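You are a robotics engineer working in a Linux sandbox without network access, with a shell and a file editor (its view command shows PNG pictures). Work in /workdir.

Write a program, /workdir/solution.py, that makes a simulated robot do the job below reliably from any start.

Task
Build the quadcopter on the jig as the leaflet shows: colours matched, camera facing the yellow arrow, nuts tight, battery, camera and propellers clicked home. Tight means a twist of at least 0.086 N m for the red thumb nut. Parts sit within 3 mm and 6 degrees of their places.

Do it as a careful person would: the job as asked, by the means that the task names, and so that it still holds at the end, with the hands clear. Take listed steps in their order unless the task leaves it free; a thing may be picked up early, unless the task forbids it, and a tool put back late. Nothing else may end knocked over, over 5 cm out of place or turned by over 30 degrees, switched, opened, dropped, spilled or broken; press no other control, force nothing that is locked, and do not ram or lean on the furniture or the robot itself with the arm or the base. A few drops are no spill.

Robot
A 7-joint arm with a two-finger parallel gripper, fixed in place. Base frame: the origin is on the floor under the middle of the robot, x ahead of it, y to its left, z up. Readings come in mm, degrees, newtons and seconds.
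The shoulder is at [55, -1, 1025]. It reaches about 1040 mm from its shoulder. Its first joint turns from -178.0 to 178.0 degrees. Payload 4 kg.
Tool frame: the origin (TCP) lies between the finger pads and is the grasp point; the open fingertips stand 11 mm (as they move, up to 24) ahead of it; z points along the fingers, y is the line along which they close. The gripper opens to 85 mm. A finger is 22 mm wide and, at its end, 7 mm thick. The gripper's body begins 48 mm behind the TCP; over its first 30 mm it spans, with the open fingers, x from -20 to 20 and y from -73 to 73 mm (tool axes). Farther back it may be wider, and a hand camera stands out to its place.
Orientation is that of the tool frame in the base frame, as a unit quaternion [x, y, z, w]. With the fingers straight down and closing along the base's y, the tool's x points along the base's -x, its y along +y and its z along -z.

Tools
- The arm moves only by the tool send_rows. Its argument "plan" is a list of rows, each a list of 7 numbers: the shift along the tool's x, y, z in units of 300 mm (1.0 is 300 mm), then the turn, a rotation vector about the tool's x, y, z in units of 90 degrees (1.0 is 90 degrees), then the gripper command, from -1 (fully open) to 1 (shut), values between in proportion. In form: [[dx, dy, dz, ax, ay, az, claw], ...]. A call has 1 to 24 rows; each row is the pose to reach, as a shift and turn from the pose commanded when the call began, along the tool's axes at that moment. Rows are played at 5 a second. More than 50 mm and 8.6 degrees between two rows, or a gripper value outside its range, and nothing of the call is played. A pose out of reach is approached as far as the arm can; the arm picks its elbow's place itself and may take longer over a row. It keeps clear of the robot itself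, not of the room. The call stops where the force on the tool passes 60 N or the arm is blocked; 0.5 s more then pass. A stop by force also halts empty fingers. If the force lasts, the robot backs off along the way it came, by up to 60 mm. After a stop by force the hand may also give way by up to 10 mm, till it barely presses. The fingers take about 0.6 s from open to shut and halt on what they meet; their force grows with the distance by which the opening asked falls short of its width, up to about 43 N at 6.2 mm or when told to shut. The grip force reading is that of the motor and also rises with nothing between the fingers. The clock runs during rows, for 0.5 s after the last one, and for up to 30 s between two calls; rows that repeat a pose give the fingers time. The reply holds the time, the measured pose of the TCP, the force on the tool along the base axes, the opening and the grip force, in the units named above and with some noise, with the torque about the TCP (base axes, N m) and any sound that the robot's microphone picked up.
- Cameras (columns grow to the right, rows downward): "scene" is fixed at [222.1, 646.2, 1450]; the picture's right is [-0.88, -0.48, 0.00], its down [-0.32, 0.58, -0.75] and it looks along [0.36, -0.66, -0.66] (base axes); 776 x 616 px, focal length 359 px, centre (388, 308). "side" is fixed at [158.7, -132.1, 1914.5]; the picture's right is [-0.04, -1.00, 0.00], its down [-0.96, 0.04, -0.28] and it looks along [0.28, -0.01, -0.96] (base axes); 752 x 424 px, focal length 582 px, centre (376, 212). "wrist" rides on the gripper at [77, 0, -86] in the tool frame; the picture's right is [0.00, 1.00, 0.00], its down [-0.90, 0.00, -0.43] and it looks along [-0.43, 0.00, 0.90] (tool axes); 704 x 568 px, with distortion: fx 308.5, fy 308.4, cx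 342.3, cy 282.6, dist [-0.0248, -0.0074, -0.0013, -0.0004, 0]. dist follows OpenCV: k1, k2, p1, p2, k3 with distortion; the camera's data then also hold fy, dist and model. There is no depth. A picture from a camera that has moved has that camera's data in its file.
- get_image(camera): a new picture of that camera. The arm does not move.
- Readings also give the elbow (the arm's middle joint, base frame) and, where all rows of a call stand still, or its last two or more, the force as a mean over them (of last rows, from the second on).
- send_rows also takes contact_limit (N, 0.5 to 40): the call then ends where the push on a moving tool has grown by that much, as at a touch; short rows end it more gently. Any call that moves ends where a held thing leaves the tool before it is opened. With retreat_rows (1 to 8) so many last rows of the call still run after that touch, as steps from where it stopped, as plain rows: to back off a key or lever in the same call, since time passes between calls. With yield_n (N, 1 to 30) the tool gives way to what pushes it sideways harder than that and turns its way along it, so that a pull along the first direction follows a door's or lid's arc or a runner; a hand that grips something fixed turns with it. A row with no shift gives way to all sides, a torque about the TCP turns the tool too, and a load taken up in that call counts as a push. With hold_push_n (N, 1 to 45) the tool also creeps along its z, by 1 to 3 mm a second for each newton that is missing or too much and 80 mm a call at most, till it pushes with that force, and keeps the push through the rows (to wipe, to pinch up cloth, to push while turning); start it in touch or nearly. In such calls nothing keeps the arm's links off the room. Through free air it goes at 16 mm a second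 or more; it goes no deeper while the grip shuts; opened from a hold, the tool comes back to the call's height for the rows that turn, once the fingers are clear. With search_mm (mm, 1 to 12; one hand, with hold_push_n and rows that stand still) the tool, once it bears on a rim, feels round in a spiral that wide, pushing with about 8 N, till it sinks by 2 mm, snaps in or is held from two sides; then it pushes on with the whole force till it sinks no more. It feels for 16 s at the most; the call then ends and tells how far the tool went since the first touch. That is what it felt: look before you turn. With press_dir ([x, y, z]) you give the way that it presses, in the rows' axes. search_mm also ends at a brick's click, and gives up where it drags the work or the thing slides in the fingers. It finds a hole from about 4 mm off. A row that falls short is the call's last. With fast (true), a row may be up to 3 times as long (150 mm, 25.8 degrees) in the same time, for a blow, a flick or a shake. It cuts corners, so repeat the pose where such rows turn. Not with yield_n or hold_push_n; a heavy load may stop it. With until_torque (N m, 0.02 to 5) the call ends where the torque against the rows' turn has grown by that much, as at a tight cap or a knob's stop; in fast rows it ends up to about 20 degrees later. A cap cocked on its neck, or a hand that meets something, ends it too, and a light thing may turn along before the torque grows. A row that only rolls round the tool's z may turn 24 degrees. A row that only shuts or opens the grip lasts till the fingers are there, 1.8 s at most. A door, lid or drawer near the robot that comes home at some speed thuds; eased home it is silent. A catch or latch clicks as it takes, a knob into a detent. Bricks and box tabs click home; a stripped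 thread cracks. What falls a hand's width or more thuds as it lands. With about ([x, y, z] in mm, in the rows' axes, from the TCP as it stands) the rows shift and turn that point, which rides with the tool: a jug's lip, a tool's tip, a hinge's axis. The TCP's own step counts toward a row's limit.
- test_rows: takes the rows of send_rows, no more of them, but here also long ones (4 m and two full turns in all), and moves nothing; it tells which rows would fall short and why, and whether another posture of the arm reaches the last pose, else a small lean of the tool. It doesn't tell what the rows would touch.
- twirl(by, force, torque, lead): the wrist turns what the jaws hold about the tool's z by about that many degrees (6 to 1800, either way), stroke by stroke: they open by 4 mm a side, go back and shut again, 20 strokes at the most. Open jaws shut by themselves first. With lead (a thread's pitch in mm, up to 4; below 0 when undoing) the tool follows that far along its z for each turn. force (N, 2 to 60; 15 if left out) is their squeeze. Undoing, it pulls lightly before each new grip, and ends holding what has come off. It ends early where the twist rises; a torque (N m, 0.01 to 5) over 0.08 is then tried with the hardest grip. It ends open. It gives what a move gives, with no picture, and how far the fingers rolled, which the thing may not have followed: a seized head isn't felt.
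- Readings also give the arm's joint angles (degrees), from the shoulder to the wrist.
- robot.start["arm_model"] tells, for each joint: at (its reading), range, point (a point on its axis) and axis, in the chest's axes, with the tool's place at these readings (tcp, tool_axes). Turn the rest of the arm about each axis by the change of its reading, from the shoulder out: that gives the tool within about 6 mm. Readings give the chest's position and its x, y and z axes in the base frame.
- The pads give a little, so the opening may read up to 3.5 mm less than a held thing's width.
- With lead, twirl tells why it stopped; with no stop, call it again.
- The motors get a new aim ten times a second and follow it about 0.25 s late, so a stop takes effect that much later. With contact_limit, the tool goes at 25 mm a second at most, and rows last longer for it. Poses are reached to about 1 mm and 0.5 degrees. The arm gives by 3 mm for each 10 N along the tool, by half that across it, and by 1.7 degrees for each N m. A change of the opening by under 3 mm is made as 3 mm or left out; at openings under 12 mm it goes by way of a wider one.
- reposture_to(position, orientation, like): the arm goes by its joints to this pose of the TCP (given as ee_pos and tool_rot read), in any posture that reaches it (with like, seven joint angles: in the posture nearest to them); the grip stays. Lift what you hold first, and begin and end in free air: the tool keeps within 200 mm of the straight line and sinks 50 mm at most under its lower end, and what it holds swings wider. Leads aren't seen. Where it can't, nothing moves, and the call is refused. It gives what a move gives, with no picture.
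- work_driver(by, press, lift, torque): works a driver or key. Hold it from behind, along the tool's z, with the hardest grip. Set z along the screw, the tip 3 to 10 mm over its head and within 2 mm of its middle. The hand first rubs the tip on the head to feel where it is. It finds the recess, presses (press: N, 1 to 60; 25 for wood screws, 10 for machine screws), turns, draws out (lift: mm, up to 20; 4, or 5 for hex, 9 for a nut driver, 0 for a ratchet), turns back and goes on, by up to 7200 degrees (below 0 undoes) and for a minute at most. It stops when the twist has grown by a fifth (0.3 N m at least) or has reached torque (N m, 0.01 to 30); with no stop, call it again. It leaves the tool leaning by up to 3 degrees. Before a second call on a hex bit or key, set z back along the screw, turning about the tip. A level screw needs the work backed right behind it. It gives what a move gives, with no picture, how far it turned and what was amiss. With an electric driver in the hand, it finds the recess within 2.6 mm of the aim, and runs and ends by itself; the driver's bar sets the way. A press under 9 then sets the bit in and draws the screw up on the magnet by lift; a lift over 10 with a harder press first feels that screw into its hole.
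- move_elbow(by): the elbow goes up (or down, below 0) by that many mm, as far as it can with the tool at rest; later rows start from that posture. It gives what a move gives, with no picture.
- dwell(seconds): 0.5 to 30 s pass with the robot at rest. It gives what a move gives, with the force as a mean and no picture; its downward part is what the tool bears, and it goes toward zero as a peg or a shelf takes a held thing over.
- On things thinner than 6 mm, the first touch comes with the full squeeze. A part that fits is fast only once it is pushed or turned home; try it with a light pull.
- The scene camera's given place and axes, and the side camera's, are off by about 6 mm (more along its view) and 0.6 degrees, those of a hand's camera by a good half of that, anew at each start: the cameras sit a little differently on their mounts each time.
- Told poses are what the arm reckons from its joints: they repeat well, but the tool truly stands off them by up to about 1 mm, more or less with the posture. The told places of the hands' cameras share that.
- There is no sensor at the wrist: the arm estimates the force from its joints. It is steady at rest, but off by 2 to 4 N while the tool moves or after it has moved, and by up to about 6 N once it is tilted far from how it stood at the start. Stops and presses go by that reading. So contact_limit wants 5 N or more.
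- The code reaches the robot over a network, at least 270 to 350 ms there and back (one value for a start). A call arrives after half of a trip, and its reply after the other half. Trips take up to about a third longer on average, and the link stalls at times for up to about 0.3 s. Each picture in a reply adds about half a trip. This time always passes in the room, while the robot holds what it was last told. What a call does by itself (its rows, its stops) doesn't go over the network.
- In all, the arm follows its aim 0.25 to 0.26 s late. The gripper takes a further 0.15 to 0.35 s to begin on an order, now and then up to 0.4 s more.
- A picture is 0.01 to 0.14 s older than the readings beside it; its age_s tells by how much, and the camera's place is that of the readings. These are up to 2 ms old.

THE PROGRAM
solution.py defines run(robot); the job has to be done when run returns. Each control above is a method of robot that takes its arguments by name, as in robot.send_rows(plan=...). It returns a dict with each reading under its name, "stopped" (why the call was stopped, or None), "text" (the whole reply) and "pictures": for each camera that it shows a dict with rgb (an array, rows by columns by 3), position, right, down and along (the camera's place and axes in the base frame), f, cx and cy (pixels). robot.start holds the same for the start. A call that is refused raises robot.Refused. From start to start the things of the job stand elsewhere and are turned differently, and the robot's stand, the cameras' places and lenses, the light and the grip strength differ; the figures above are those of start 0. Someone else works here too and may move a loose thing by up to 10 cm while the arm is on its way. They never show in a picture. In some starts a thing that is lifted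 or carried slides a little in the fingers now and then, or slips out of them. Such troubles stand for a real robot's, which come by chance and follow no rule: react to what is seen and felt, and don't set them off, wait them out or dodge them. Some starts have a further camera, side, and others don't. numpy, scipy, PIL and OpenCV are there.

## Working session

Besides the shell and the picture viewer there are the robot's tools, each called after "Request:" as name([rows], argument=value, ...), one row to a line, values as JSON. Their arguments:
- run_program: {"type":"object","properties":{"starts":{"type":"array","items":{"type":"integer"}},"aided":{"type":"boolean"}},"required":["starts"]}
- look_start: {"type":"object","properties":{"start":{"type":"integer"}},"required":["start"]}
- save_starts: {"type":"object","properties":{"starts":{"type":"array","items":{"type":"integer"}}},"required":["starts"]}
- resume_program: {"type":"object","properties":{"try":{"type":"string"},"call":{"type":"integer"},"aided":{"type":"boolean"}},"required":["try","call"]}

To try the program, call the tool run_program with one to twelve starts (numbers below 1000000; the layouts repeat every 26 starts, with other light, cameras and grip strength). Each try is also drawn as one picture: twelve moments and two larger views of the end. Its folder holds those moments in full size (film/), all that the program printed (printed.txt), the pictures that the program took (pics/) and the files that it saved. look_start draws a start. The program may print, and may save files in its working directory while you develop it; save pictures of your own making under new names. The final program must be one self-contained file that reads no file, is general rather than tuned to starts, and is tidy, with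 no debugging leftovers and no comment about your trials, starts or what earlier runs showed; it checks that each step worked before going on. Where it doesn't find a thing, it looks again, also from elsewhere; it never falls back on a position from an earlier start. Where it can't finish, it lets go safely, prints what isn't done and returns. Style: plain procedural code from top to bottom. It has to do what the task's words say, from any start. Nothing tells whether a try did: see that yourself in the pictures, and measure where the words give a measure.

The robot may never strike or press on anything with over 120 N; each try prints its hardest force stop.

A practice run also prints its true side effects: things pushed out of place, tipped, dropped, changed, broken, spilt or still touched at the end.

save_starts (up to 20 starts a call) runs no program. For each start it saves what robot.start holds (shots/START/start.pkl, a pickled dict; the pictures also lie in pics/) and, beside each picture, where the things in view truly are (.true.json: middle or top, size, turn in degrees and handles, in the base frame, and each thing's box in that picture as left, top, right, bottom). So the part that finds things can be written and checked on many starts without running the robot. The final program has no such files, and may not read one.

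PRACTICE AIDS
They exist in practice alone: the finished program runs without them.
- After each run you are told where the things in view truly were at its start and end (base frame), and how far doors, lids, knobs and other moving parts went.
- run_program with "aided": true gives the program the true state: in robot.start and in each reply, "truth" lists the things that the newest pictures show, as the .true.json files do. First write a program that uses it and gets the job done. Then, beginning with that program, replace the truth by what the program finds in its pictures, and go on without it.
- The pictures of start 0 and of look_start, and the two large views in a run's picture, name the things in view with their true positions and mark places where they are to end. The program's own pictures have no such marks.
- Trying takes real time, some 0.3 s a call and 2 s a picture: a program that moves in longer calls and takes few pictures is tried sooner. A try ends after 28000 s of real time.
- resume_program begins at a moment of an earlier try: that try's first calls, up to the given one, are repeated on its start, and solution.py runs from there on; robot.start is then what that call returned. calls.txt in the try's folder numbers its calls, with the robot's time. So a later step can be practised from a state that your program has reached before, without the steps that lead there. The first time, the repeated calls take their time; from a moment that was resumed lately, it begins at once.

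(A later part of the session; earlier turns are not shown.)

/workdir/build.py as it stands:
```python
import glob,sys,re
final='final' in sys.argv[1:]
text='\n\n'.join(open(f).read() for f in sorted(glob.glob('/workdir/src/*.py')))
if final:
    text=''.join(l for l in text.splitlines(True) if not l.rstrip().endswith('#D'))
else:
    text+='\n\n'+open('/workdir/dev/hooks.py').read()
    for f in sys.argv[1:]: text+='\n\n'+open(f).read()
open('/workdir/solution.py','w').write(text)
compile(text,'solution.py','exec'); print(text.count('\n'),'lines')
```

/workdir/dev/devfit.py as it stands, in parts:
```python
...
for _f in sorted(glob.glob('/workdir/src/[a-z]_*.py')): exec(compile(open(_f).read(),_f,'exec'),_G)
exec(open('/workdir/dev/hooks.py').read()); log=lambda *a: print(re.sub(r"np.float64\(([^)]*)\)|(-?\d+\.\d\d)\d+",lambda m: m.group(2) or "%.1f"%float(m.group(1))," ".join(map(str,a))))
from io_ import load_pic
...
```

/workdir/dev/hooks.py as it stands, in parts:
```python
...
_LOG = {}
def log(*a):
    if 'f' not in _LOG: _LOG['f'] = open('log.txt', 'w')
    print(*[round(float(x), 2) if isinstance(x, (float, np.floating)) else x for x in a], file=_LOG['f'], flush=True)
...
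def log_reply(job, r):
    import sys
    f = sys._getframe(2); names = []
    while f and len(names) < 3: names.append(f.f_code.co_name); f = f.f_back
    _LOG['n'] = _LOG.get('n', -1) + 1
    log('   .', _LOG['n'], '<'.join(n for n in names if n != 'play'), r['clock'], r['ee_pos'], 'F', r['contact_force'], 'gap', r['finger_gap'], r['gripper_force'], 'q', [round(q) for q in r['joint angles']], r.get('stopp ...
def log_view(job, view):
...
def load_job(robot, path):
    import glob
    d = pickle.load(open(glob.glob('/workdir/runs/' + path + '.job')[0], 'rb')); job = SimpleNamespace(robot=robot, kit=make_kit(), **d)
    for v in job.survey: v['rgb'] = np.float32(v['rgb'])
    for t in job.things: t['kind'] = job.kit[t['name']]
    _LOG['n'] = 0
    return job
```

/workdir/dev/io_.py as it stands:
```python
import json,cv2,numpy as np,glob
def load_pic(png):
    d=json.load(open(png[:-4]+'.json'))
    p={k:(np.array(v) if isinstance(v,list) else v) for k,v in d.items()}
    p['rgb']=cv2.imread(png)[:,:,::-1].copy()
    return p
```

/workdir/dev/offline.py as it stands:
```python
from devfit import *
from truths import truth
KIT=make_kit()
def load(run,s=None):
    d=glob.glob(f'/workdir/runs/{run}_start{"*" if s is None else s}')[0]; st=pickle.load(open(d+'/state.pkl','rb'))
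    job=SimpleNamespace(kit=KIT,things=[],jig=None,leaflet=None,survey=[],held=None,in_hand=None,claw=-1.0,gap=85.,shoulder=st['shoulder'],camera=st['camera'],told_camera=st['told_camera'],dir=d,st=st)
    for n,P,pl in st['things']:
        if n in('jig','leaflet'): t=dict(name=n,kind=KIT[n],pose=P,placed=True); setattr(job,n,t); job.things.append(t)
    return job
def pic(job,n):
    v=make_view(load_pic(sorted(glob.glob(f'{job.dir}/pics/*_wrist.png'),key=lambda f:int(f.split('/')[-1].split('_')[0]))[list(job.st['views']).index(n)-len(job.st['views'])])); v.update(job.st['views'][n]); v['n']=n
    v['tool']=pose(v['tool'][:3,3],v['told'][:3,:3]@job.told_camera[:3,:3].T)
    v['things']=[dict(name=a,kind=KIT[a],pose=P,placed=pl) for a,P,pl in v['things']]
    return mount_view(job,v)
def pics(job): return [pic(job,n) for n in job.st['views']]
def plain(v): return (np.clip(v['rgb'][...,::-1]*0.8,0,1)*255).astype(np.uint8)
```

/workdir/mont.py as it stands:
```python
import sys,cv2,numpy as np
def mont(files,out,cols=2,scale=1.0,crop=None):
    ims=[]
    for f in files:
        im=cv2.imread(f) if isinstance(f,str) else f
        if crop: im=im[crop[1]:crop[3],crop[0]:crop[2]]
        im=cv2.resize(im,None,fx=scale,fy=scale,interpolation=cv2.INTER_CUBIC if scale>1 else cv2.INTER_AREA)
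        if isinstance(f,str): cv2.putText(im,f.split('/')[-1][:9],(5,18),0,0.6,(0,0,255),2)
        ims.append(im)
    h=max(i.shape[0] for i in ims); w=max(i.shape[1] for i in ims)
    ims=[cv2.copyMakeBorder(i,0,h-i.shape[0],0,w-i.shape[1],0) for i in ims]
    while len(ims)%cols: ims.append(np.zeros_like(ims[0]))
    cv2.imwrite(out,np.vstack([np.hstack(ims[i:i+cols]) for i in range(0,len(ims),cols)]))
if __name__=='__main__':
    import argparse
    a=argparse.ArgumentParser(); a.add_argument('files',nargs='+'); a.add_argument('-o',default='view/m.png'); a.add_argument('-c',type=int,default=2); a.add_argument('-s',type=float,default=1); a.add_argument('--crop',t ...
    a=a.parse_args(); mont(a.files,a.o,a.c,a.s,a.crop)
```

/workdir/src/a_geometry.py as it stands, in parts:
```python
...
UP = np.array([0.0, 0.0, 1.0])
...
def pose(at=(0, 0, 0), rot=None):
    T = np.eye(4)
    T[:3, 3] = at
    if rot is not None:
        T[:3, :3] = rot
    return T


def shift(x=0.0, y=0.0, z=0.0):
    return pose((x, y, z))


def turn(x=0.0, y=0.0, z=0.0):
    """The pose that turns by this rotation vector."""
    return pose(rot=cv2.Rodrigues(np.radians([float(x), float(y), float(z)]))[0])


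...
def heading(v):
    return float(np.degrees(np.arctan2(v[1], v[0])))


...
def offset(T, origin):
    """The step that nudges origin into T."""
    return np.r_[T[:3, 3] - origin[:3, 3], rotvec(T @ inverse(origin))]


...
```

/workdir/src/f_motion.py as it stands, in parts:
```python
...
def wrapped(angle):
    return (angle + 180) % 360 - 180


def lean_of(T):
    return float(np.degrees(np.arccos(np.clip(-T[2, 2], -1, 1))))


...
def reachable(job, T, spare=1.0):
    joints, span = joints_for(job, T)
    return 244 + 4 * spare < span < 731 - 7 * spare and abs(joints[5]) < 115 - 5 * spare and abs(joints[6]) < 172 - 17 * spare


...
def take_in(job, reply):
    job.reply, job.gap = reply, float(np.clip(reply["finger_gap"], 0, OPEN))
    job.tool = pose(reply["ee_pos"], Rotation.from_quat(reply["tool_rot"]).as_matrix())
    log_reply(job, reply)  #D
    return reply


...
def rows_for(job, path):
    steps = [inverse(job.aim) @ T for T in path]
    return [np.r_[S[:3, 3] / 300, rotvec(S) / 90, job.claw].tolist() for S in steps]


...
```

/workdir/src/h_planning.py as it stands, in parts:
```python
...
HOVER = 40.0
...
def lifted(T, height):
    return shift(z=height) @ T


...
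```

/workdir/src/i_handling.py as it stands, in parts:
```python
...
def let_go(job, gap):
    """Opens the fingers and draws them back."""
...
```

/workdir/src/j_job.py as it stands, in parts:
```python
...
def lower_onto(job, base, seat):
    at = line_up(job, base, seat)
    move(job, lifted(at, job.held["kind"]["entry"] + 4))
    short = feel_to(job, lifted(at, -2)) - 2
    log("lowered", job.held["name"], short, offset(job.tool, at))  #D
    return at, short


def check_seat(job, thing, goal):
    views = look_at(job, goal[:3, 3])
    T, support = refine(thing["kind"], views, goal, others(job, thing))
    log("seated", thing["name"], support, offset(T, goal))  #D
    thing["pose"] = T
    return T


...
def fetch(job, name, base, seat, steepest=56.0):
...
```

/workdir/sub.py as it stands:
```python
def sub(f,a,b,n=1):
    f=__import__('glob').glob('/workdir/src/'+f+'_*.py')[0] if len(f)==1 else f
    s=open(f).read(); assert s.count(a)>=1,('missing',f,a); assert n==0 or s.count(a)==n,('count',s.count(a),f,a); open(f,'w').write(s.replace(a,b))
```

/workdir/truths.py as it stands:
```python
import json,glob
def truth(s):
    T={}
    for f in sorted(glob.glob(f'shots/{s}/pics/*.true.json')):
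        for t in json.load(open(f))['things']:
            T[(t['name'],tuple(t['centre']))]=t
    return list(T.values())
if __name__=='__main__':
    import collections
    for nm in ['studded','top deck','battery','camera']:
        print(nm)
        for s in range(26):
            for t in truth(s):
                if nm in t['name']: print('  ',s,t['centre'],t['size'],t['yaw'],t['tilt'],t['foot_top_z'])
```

```bash
cd /workdir && cat > dev/r_bat.py <<'E'
def tr(job,name):
    r=job.robot.get_image(camera='wrist'); _LOG['n']+=1
    for t in r.get('truth',[]):
        if name in t['name'] and np.linalg.norm(np.array(t['centre'])-job.tool[:3,3])<70: log('TRUE',t['centre'],t['yaw'],t['tilt'])
def push(job,n,**k):
    d=(job.aim[:3,:3].T@-UP).tolist()
    r=take_in(job,job.robot.send_rows(plan=[[0,0,0,0,0,0,job.claw]]*10,hold_push_n=n,press_dir=d,**k)); job.aim=job.tool; log('push',n,r['moment'])
def relax(job):
    for i in range(5):
        f=job.reply['contact_force'][2]
        if f<2.5: break
        job.aim=job.tool
        take_in(job,job.robot.send_rows(plan=rows_for(job,[lifted(job.aim,0.3*f)]*4)))
    job.aim=job.tool
def run(robot):
    job = load_job(robot,'009_start0/deck')
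    take_in(job, robot.dwell(seconds=0.5)); job.aim=job.tool
    deck=[t for t in job.things if t['name']=='deck'][0]; plate=[t for t in job.things if t['name']=='plate'][0]
    arm=[t for t in job.things if t['name']=='green arm'][0]
    for name,base,seat in (('battery',deck,shift(0,-12,16.1)),('camera',deck,shift(0,55,17.4)),('green propeller',arm,shift(44,0,27.4))):
        thing,seat=fetch(job,name,base,seat)
        at,short=lower_onto(job,base,seat)
        tr(job,name.split()[-1])
        for n in (10,20,30,40):
            push(job,n); log(offset(job.tool,at)); tr(job,name.split()[-1])
            if job.reply.get('heard'): break
        relax(job)
        let_go(job,job.grip['open']); thing['placed']=True
        check_seat(job,thing,base['pose']@seat)
E
python build.py dev/r_bat.py
```

```text
1393 lines
```

Request:
resume_program(try="009_start0", call=202, aided=true)

```text
start 0: the program ran to its end; ended at 517 s after 98 calls; force stops 0; side effects: none; picture: runs/016_start0/film.png
truly, at the start (base frame, mm): studded bottom plate middle [504.0, -300.0, 765.0], turned 10.0 degrees; green motor arm middle [379.0, 98.0, 758.0], turned -169.0 degrees; orange motor arm middle [617.0, 4.0, 758.0], turned 127.0 degrees; green motor arm middle [310.0, -139.0, 758.0], turned -77.0 degrees; orange motor arm middle [461.0, 365.0, 758.0], turned -81.0 degrees; top deck middle [616.0, -322.0, 758.0], turned 0.0 degrees; red thumb nut middle [625.0, 170.0, 747.0], turned -16.0 degrees; red thumb nut middle [411.0, -57.0, 756.0], turned 11.0 degrees; red thumb nut middle [355.0, 332.0, 747.0], turned 62.0 degrees; red thumb nut middle [350.0, 5.0, 747.0], turned -108.0 degrees; blue flight battery middle [618.0, -187.0, 753.0], turned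 -4.0 degrees; white nose camera middle [506.0, 124.0, 750.0], turned 160.0 degrees; green two-blade propeller middle [479.0, -596.0, 764.0], turned -49.0 degrees; orange two-blade propeller middle [525.0, -561.0, 764.0], turned -56.0 degrees; green two-blade propeller middle [617.0, -490.0, 764.0], turned -51.0 degrees; orange two-blade propeller middle [571.0, -526.0, 764.0], turned -58.0 degrees
truly, at the end (base frame, mm): studded bottom plate middle [461.0, -145.0, 770.0], turned 90.0 degrees; green motor arm middle [514.0, -199.0, 781.0], turned -45.0 degrees; orange motor arm middle [408.0, -199.0, 781.0], turned -135.0 degrees; green motor arm middle [407.0, -92.0, 781.0], turned 135.0 degrees; orange motor arm middle [515.0, -91.0, 781.0], turned 45.0 degrees; top deck middle [461.0, -145.0, 774.0], turned -90.0 degrees; red thumb nut middle [625.0, 170.0, 747.0], turned -16.0 degrees; red thumb nut middle [411.0, -57.0, 756.0], turned 11.0 degrees; red thumb nut middle [355.0, 332.0, 747.0], turned 62.0 degrees; red thumb nut middle [350.0, 5.0, 747.0], turned -108.0 degrees; blue flight battery middle [473.0, -145.0, 785.0], turned 90.0 degrees; white nose camera middle [402.0, -145.0, 786.0], turned -90.0 degrees; green two-blade propeller middle [479.0, -596.0, 764.0], turned -49.0 degrees; orange two-blade propeller middle [525.0, -561.0, 764.0], turned -56.0 degrees; green two-blade propeller middle [546.0, -230.0, 791.0], turned -46.0 degrees; orange two-blade propeller middle [571.0, -526.0, 764.0], turned -58.0 degrees
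```

```bash
cd /workdir && python - <<'E'
from sub import sub
sub('dev/hooks.py',"r.get('stopped') or '', {k: v for k, v in r.items() if k not in _STD} or '')","(r.get('stopped') or '')[:70], {k: v for k, v in r.items() if k not in _STD and k != 'mean force' and not k.startswith(('stopped','out of reach'))} or '')")
E
grep -E -v '^   (pic|\. [0-9]+ (travel|set_gap<look|move<pick|set_gap<pick|feel_to<pick))' runs/016_start0/log.txt | cut -c1-230 | tail -n +12
```

```text
TRUE [473.0, -145.0, 786.0] 90.0 2
   . 21 push<run<<module> 397.8 [474.0, -144.4, 805.5] F [-3.1, -0.2, 9.3] gap 30.0 43.0 q [-25, 37, -8, 105, 9, 40, 11]  {'mean force': [-3.17, -0.05, 8.51], 'heard': 'snap'}
push 10 [0.52, 0.04, 0.19]
[ 0.47 -0.54  1.86  0.19 -0.66  0.27]
TRUE [474.0, -145.0, 785.0] 91.0 1
   . 23 relax<run<<module> 399.9 [474.1, -144.0, 805.7] F [-0.7, -1.1, 2.0] gap 30.0 42.9 q [-24, 37, -8, 105, 9, 40, 11]  {'mean force': [-0.71, -1.19, 1.98]}
   . 24 set_gap<let_go<run 401.3 [473.4, -143.9, 803.8] F [-0.4, -0.4, -0.5] gap 39.2 0.0 q [-24, 37, -8, 105, 10, 40, 10]  {'mean force': [-0.47, -0.54, 0.4]}
   . 25 move<let_go 402.5 [475.1, -144.0, 844.3] F [-0.8, 0.4, -0.8] gap 39.2 0.1 q [-24, 33, -9, 103, 8, 46, 12]  
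seated battery 0.7 [ 0.27  0.3   0.65  0.5  -0.7   0.46]
inspect camera 0.94 (array([ 0.17,  0.  , -0.07,  0.  ,  0.  ,  0.5 ]), array([510.28, 123.9 , 750.16]), 4.611168153148982e-05)
plan camera 8.31 1495 ((0, 4.15, 5.1), 2.5, 40.000011704067056, 49.510724388003254)
hover camera 0.95 [ 0.04  0.03 -0.11  0.    0.   -0.13] [ 0.13  0.09 -0.04 -0.    0.   -0.04]
grip camera -0.74 28.4 28.3 [ 0.01 -0.24 -0.34 -0.23 -0.16 -0.26]
in hand camera 0.5 [ 0.07 -0.01  0.01 -0.    0.    0.  ]
in hand camera 0.51 [ 1.37  0.02 -1.08  0.01  3.46  0.01]
base deck 0.17 [ 0.18  0.08  0.    0.   -0.    0.  ]
   . 48 move<lower_onto 441.4 [402.5, -161.6, 817.8] F [0.8, -1.6, -2.5] gap 28.4 43.2 q [-52, 54, -5, 90, -27, 78, -27]  
   . 49 feel_to<lower_onto 443.2 [402.8, -161.4, 807.0] F [-0.2, -1.9, 0.0] gap 28.4 42.5 q [-52, 56, -5, 89, -27, 77, -26] stopped in row 4: the force on the tool changed by as much as was asked; the commanded pose now lies on th
lowered camera 1.37 [0.53 0.05 1.37 0.02 0.02 0.12]
TRUE [402.0, -145.0, 787.0] -90.0 1
   . 51 push<run<<module> 446.5 [402.6, -161.5, 805.7] F [-1.5, -2.3, 10.4] gap 28.4 43.0 q [-52, 56, -5, 89, -27, 77, -26]  {'mean force': [-1.39, -2.28, 9.24]}
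push 10 [0.8, 0.1, 0.11]
[ 0.33 -0.05  0.07  0.63 -0.08  0.16]
TRUE [402.0, -145.0, 786.0] -90.0 1
   . 53 push<run<<module> 449.8 [402.7, -161.5, 805.3] F [-3.0, -2.0, 19.3] gap 28.4 42.5 q [-52, 56, -5, 89, -27, 77, -26]  {'mean force': [-2.92, -2.1, 18.72], 'heard': 'snap'}
push 20 [0.83, -0.07, 0.03]
[ 0.43 -0.05 -0.33  0.74 -0.41  0.28]
TRUE [402.0, -145.0, 785.0] -90.0 1
   . 55 relax<run<<module> 451.8 [402.8, -161.4, 805.4] F [-1.2, -2.1, 8.2] gap 28.4 42.9 q [-52, 56, -5, 89, -27, 77, -26]  {'mean force': [-1.35, -2.16, 8.24]}
   . 56 relax<run<<module> 453.4 [402.9, -161.4, 805.5] F [-0.7, -2.3, 3.8] gap 28.4 42.6 q [-52, 56, -5, 89, -27, 77, -26]  {'mean force': [-0.61, -2.38, 3.55]}
   . 57 relax<run<<module> 455.0 [402.9, -161.3, 805.6] F [-0.6, -2.3, 1.3] gap 28.4 42.3 q [-52, 56, -5, 89, -27, 77, -26]  {'mean force': [-0.52, -2.44, 1.2]}
   . 58 set_gap<let_go<run 456.4 [402.7, -161.5, 805.3] F [-0.1, -2.6, -2.0] gap 37.2 0.0 q [-52, 55, -5, 90, -27, 77, -26]  {'mean force': [-0.17, -2.44, -1.09]}
   . 59 move<let_go 457.6 [403.0, -191.8, 831.6] F [0.1, -2.0, -1.8] gap 37.2 0.1 q [-53, 54, -4, 84, -26, 83, -28]  
seated camera 0.72 [ 0.31  0.02  0.41  0.49 -0.7  -0.41]
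inspect green propeller 0.69 (array([ 0.01, -1.25, -0.13, -0.  , -0.  ,  0.02]), array([ 617.46, -490.33,  763.16]), 4.8168271761031e-05)
plan green propeller 1.16 1499 ((0, 0, 0), 2.5, 4.999969243401348, 5.00003687297406)
hover green propeller 0.52 [-0.15  0.26  0.02 -0.   -0.    0.04] [-0.14  0.16 -0.    0.    0.    0.11]
grip green propeller 0.06 12.0 14.1 [ 0.09  0.37  0.16 -0.05 -0.14 -0.09]
in hand green propeller 0.65 [ 0.    0.   -0.    0.    0.   -0.02]
in hand green propeller 0.58 [ 0.16  0.06 -1.3  -0.01  1.45 -0.04]
base green arm 0.64 [ 0.   -0.03  0.    0.   -0.   -0.  ]
   . 81 move<lower_onto 492.3 [544.1, -228.0, 829.3] F [-0.4, 1.0, 0.0] gap 12.0 42.7 q [-25, 40, 0, 91, 2, 44, -22]  
   . 82 feel_to<lower_onto 494.1 [544.7, -228.2, 813.4] F [-1.0, 0.9, 5.2] gap 12.0 42.9 q [-25, 42, 0, 92, 2, 42, -22]  
lowered green propeller 1.27 [ 0.55 -0.43  1.27  0.14 -0.1   0.21]
TRUE [546.0, -230.0, 792.0] -46.0 1
   . 84 push<run<<module> 497.3 [544.9, -228.3, 813.2] F [-2.8, 2.2, 10.5] gap 12.0 43.0 q [-25, 42, 0, 92, 2, 42, -22]  {'mean force': [-3.05, 1.64, 9.66]}
push 10 [0.12, 0.07, 0.15]
[ 0.75 -0.53  1.07  0.31 -0.29  0.22]
TRUE [546.0, -230.0, 792.0] -46.0 0
   . 86 push<run<<module> 500.6 [545.1, -228.2, 812.1] F [-5.0, 2.6, 18.5] gap 12.0 43.0 q [-25, 42, 0, 92, 2, 41, -22]  {'mean force': [-5.32, 3.02, 18.72], 'heard': 'snap'}
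push 20 [0.14, 0.21, 0.17]
[ 0.95 -0.43 -0.03  0.16 -0.36  0.22]
TRUE [547.0, -230.0, 791.0] -46.0 0
   . 88 relax<run<<module> 502.6 [545.1, -228.2, 812.1] F [-2.2, 1.4, 10.2] gap 12.0 42.7 q [-25, 42, 0, 92, 2, 41, -22]  {'mean force': [-2.22, 1.31, 10.24]}
   . 89 relax<run<<module> 504.2 [545.1, -228.2, 812.2] F [-0.6, 0.6, 5.0] gap 12.0 42.9 q [-25, 42, 0, 92, 2, 41, -22]  {'mean force': [-0.53, 0.56, 5.0]}
   . 90 relax<run<<module> 505.8 [545.0, -228.3, 812.2] F [0.2, 0.5, 3.3] gap 12.0 42.8 q [-25, 42, 0, 92, 2, 41, -22]  {'mean force': [0.03, 0.32, 3.23]}
   . 91 relax<run<<module> 507.4 [544.0, -227.9, 812.5] F [-0.5, -0.1, 0.7] gap 12.0 42.9 q [-24, 42, 0, 92, 2, 42, -22]  {'mean force': [0.1, 0.56, 1.77]}
   . 92 set_gap<let_go<run 508.8 [544.2, -228.2, 812.0] F [-0.5, 0.2, -0.5] gap 23.2 0.1 q [-24, 42, 0, 92, 2, 42, -22]  {'mean force': [-0.8, 0.18, 0.27]}
   . 93 move<let_go 510.0 [541.4, -225.7, 851.7] F [-1.1, 0.5, -0.9] gap 23.2 0.1 q [-24, 38, 0, 90, 2, 47, -22]  
seated green propeller 0.75 [ 0.07  0.34 -0.14  0.    0.    0.69]
```

```bash
cd /workdir
cat > dev/t_prop.py <<'E'
from offline import *
log=lambda *a:None
import devfit; devfit.log=log
job=load('009',0); job.things=[]
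kind=KIT['green propeller']
for s in range(26):
    out=[]
    for t in truth(s):
        if 'propeller' in t['name']:
            P=pose(t['centre'])@turn(z=t['yaw'])
            rad=np.linalg.norm((P[:3,3]-job.shoulder)[:2]); rel=wrapped(2*(t['yaw']-heading(P[:3,3]-job.shoulder)))/2
            if rad<725: continue
            best={}
            for i,g in enumerate(kind['grips']):
                T=P@g['tool']; sk=abs(round(np.degrees(np.arcsin(g['tool'][2,1]))))
                if lean_of(T)<56 and all(reachable(job,U) for U in (T,T@shift(z=-HOVER))) and reachable(job,lifted(T,30),.5):
                    best[sk]=min(best.get(sk,99),round(lean_of(T)))
            out.append('r%d rel%d %s'%(rad,rel,' '.join('%d:%d'%(k,best[k]) for k in sorted(best)[:3])))
    if out: print(s,' | '.join(out))
E
cd dev && python -c "import os; os.chdir('/workdir'); import sys; sys.path.insert(0,'dev'); exec(open('dev/t_prop.py').read())"
```

```text
0 r728 rel5 0:5 2:55 3:30 | r728 rel-5 0:5 2:55 3:30 | r741 rel-9 0:5 2:55 3:30 | r733 rel-12 0:5 2:55 3:30
1 r812 rel-70 5:50 6:41 7:56 | r756 rel-76 2:55 3:30 4:16
2 r770 rel-54 0:20 2:55 3:30
4 r773 rel-53 0:20 2:55 3:30 | r726 rel-57 0:5 2:55 3:30
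5 r799 rel-55 0:30 2:55 3:30 | r751 rel-60 0:15 2:55 3:30
6 r800 rel-69 5:50 6:41 7:26 | r745 rel-75 0:30 2:55 3:30
8 r755 rel-51 0:15 2:55 3:30 | r845 rel-51 0:50 2:55 3:35 | r799 rel-56 0:30 2:55 3:30
9 r785 rel-59 0:30 2:55 3:30 | r734 rel-64 0:10 2:55 3:30
11 r754 rel-82 5:50 6:41 7:26
12 r726 rel-42 0:5 2:55 3:30
13 r750 rel-29 0:10 2:55 3:30
16 r763 rel-46 0:15 2:55 3:30
17 r733 rel-3 0:5 2:55 3:30 | r743 rel-14 0:5 2:55 3:30 | r774 rel-18 0:10 2:55 3:30 | r757 rel-21 0:10 2:55 3:30
19 r748 rel-50 0:10 2:55 3:30
21 r739 rel-54 0:10 2:55 3:30
22 r745 rel-82 3:30 4:11 5:50
24 r793 rel-43 0:20 2:55 3:30 | r753 rel-47 0:10 2:55 3:30
```

```bash
cd /workdir && cat > /tmp/a.py <<'E'
import sys; sys.path.insert(0,'/workdir/dev')
from offline import *
job=load('016',0); V_=pics(job)
print([v['n'] for v in V_])
mont([plain(v) for v in V_[-8:-6]+V_[-6:-4]],'view/a.png',2,0.9)
E
python /tmp/a.py
```

```text
[4, 6, 9, 17, 28, 30, 33, 35, 39, 47, 63, 65, 68, 70, 72, 80, 96, 98]
```

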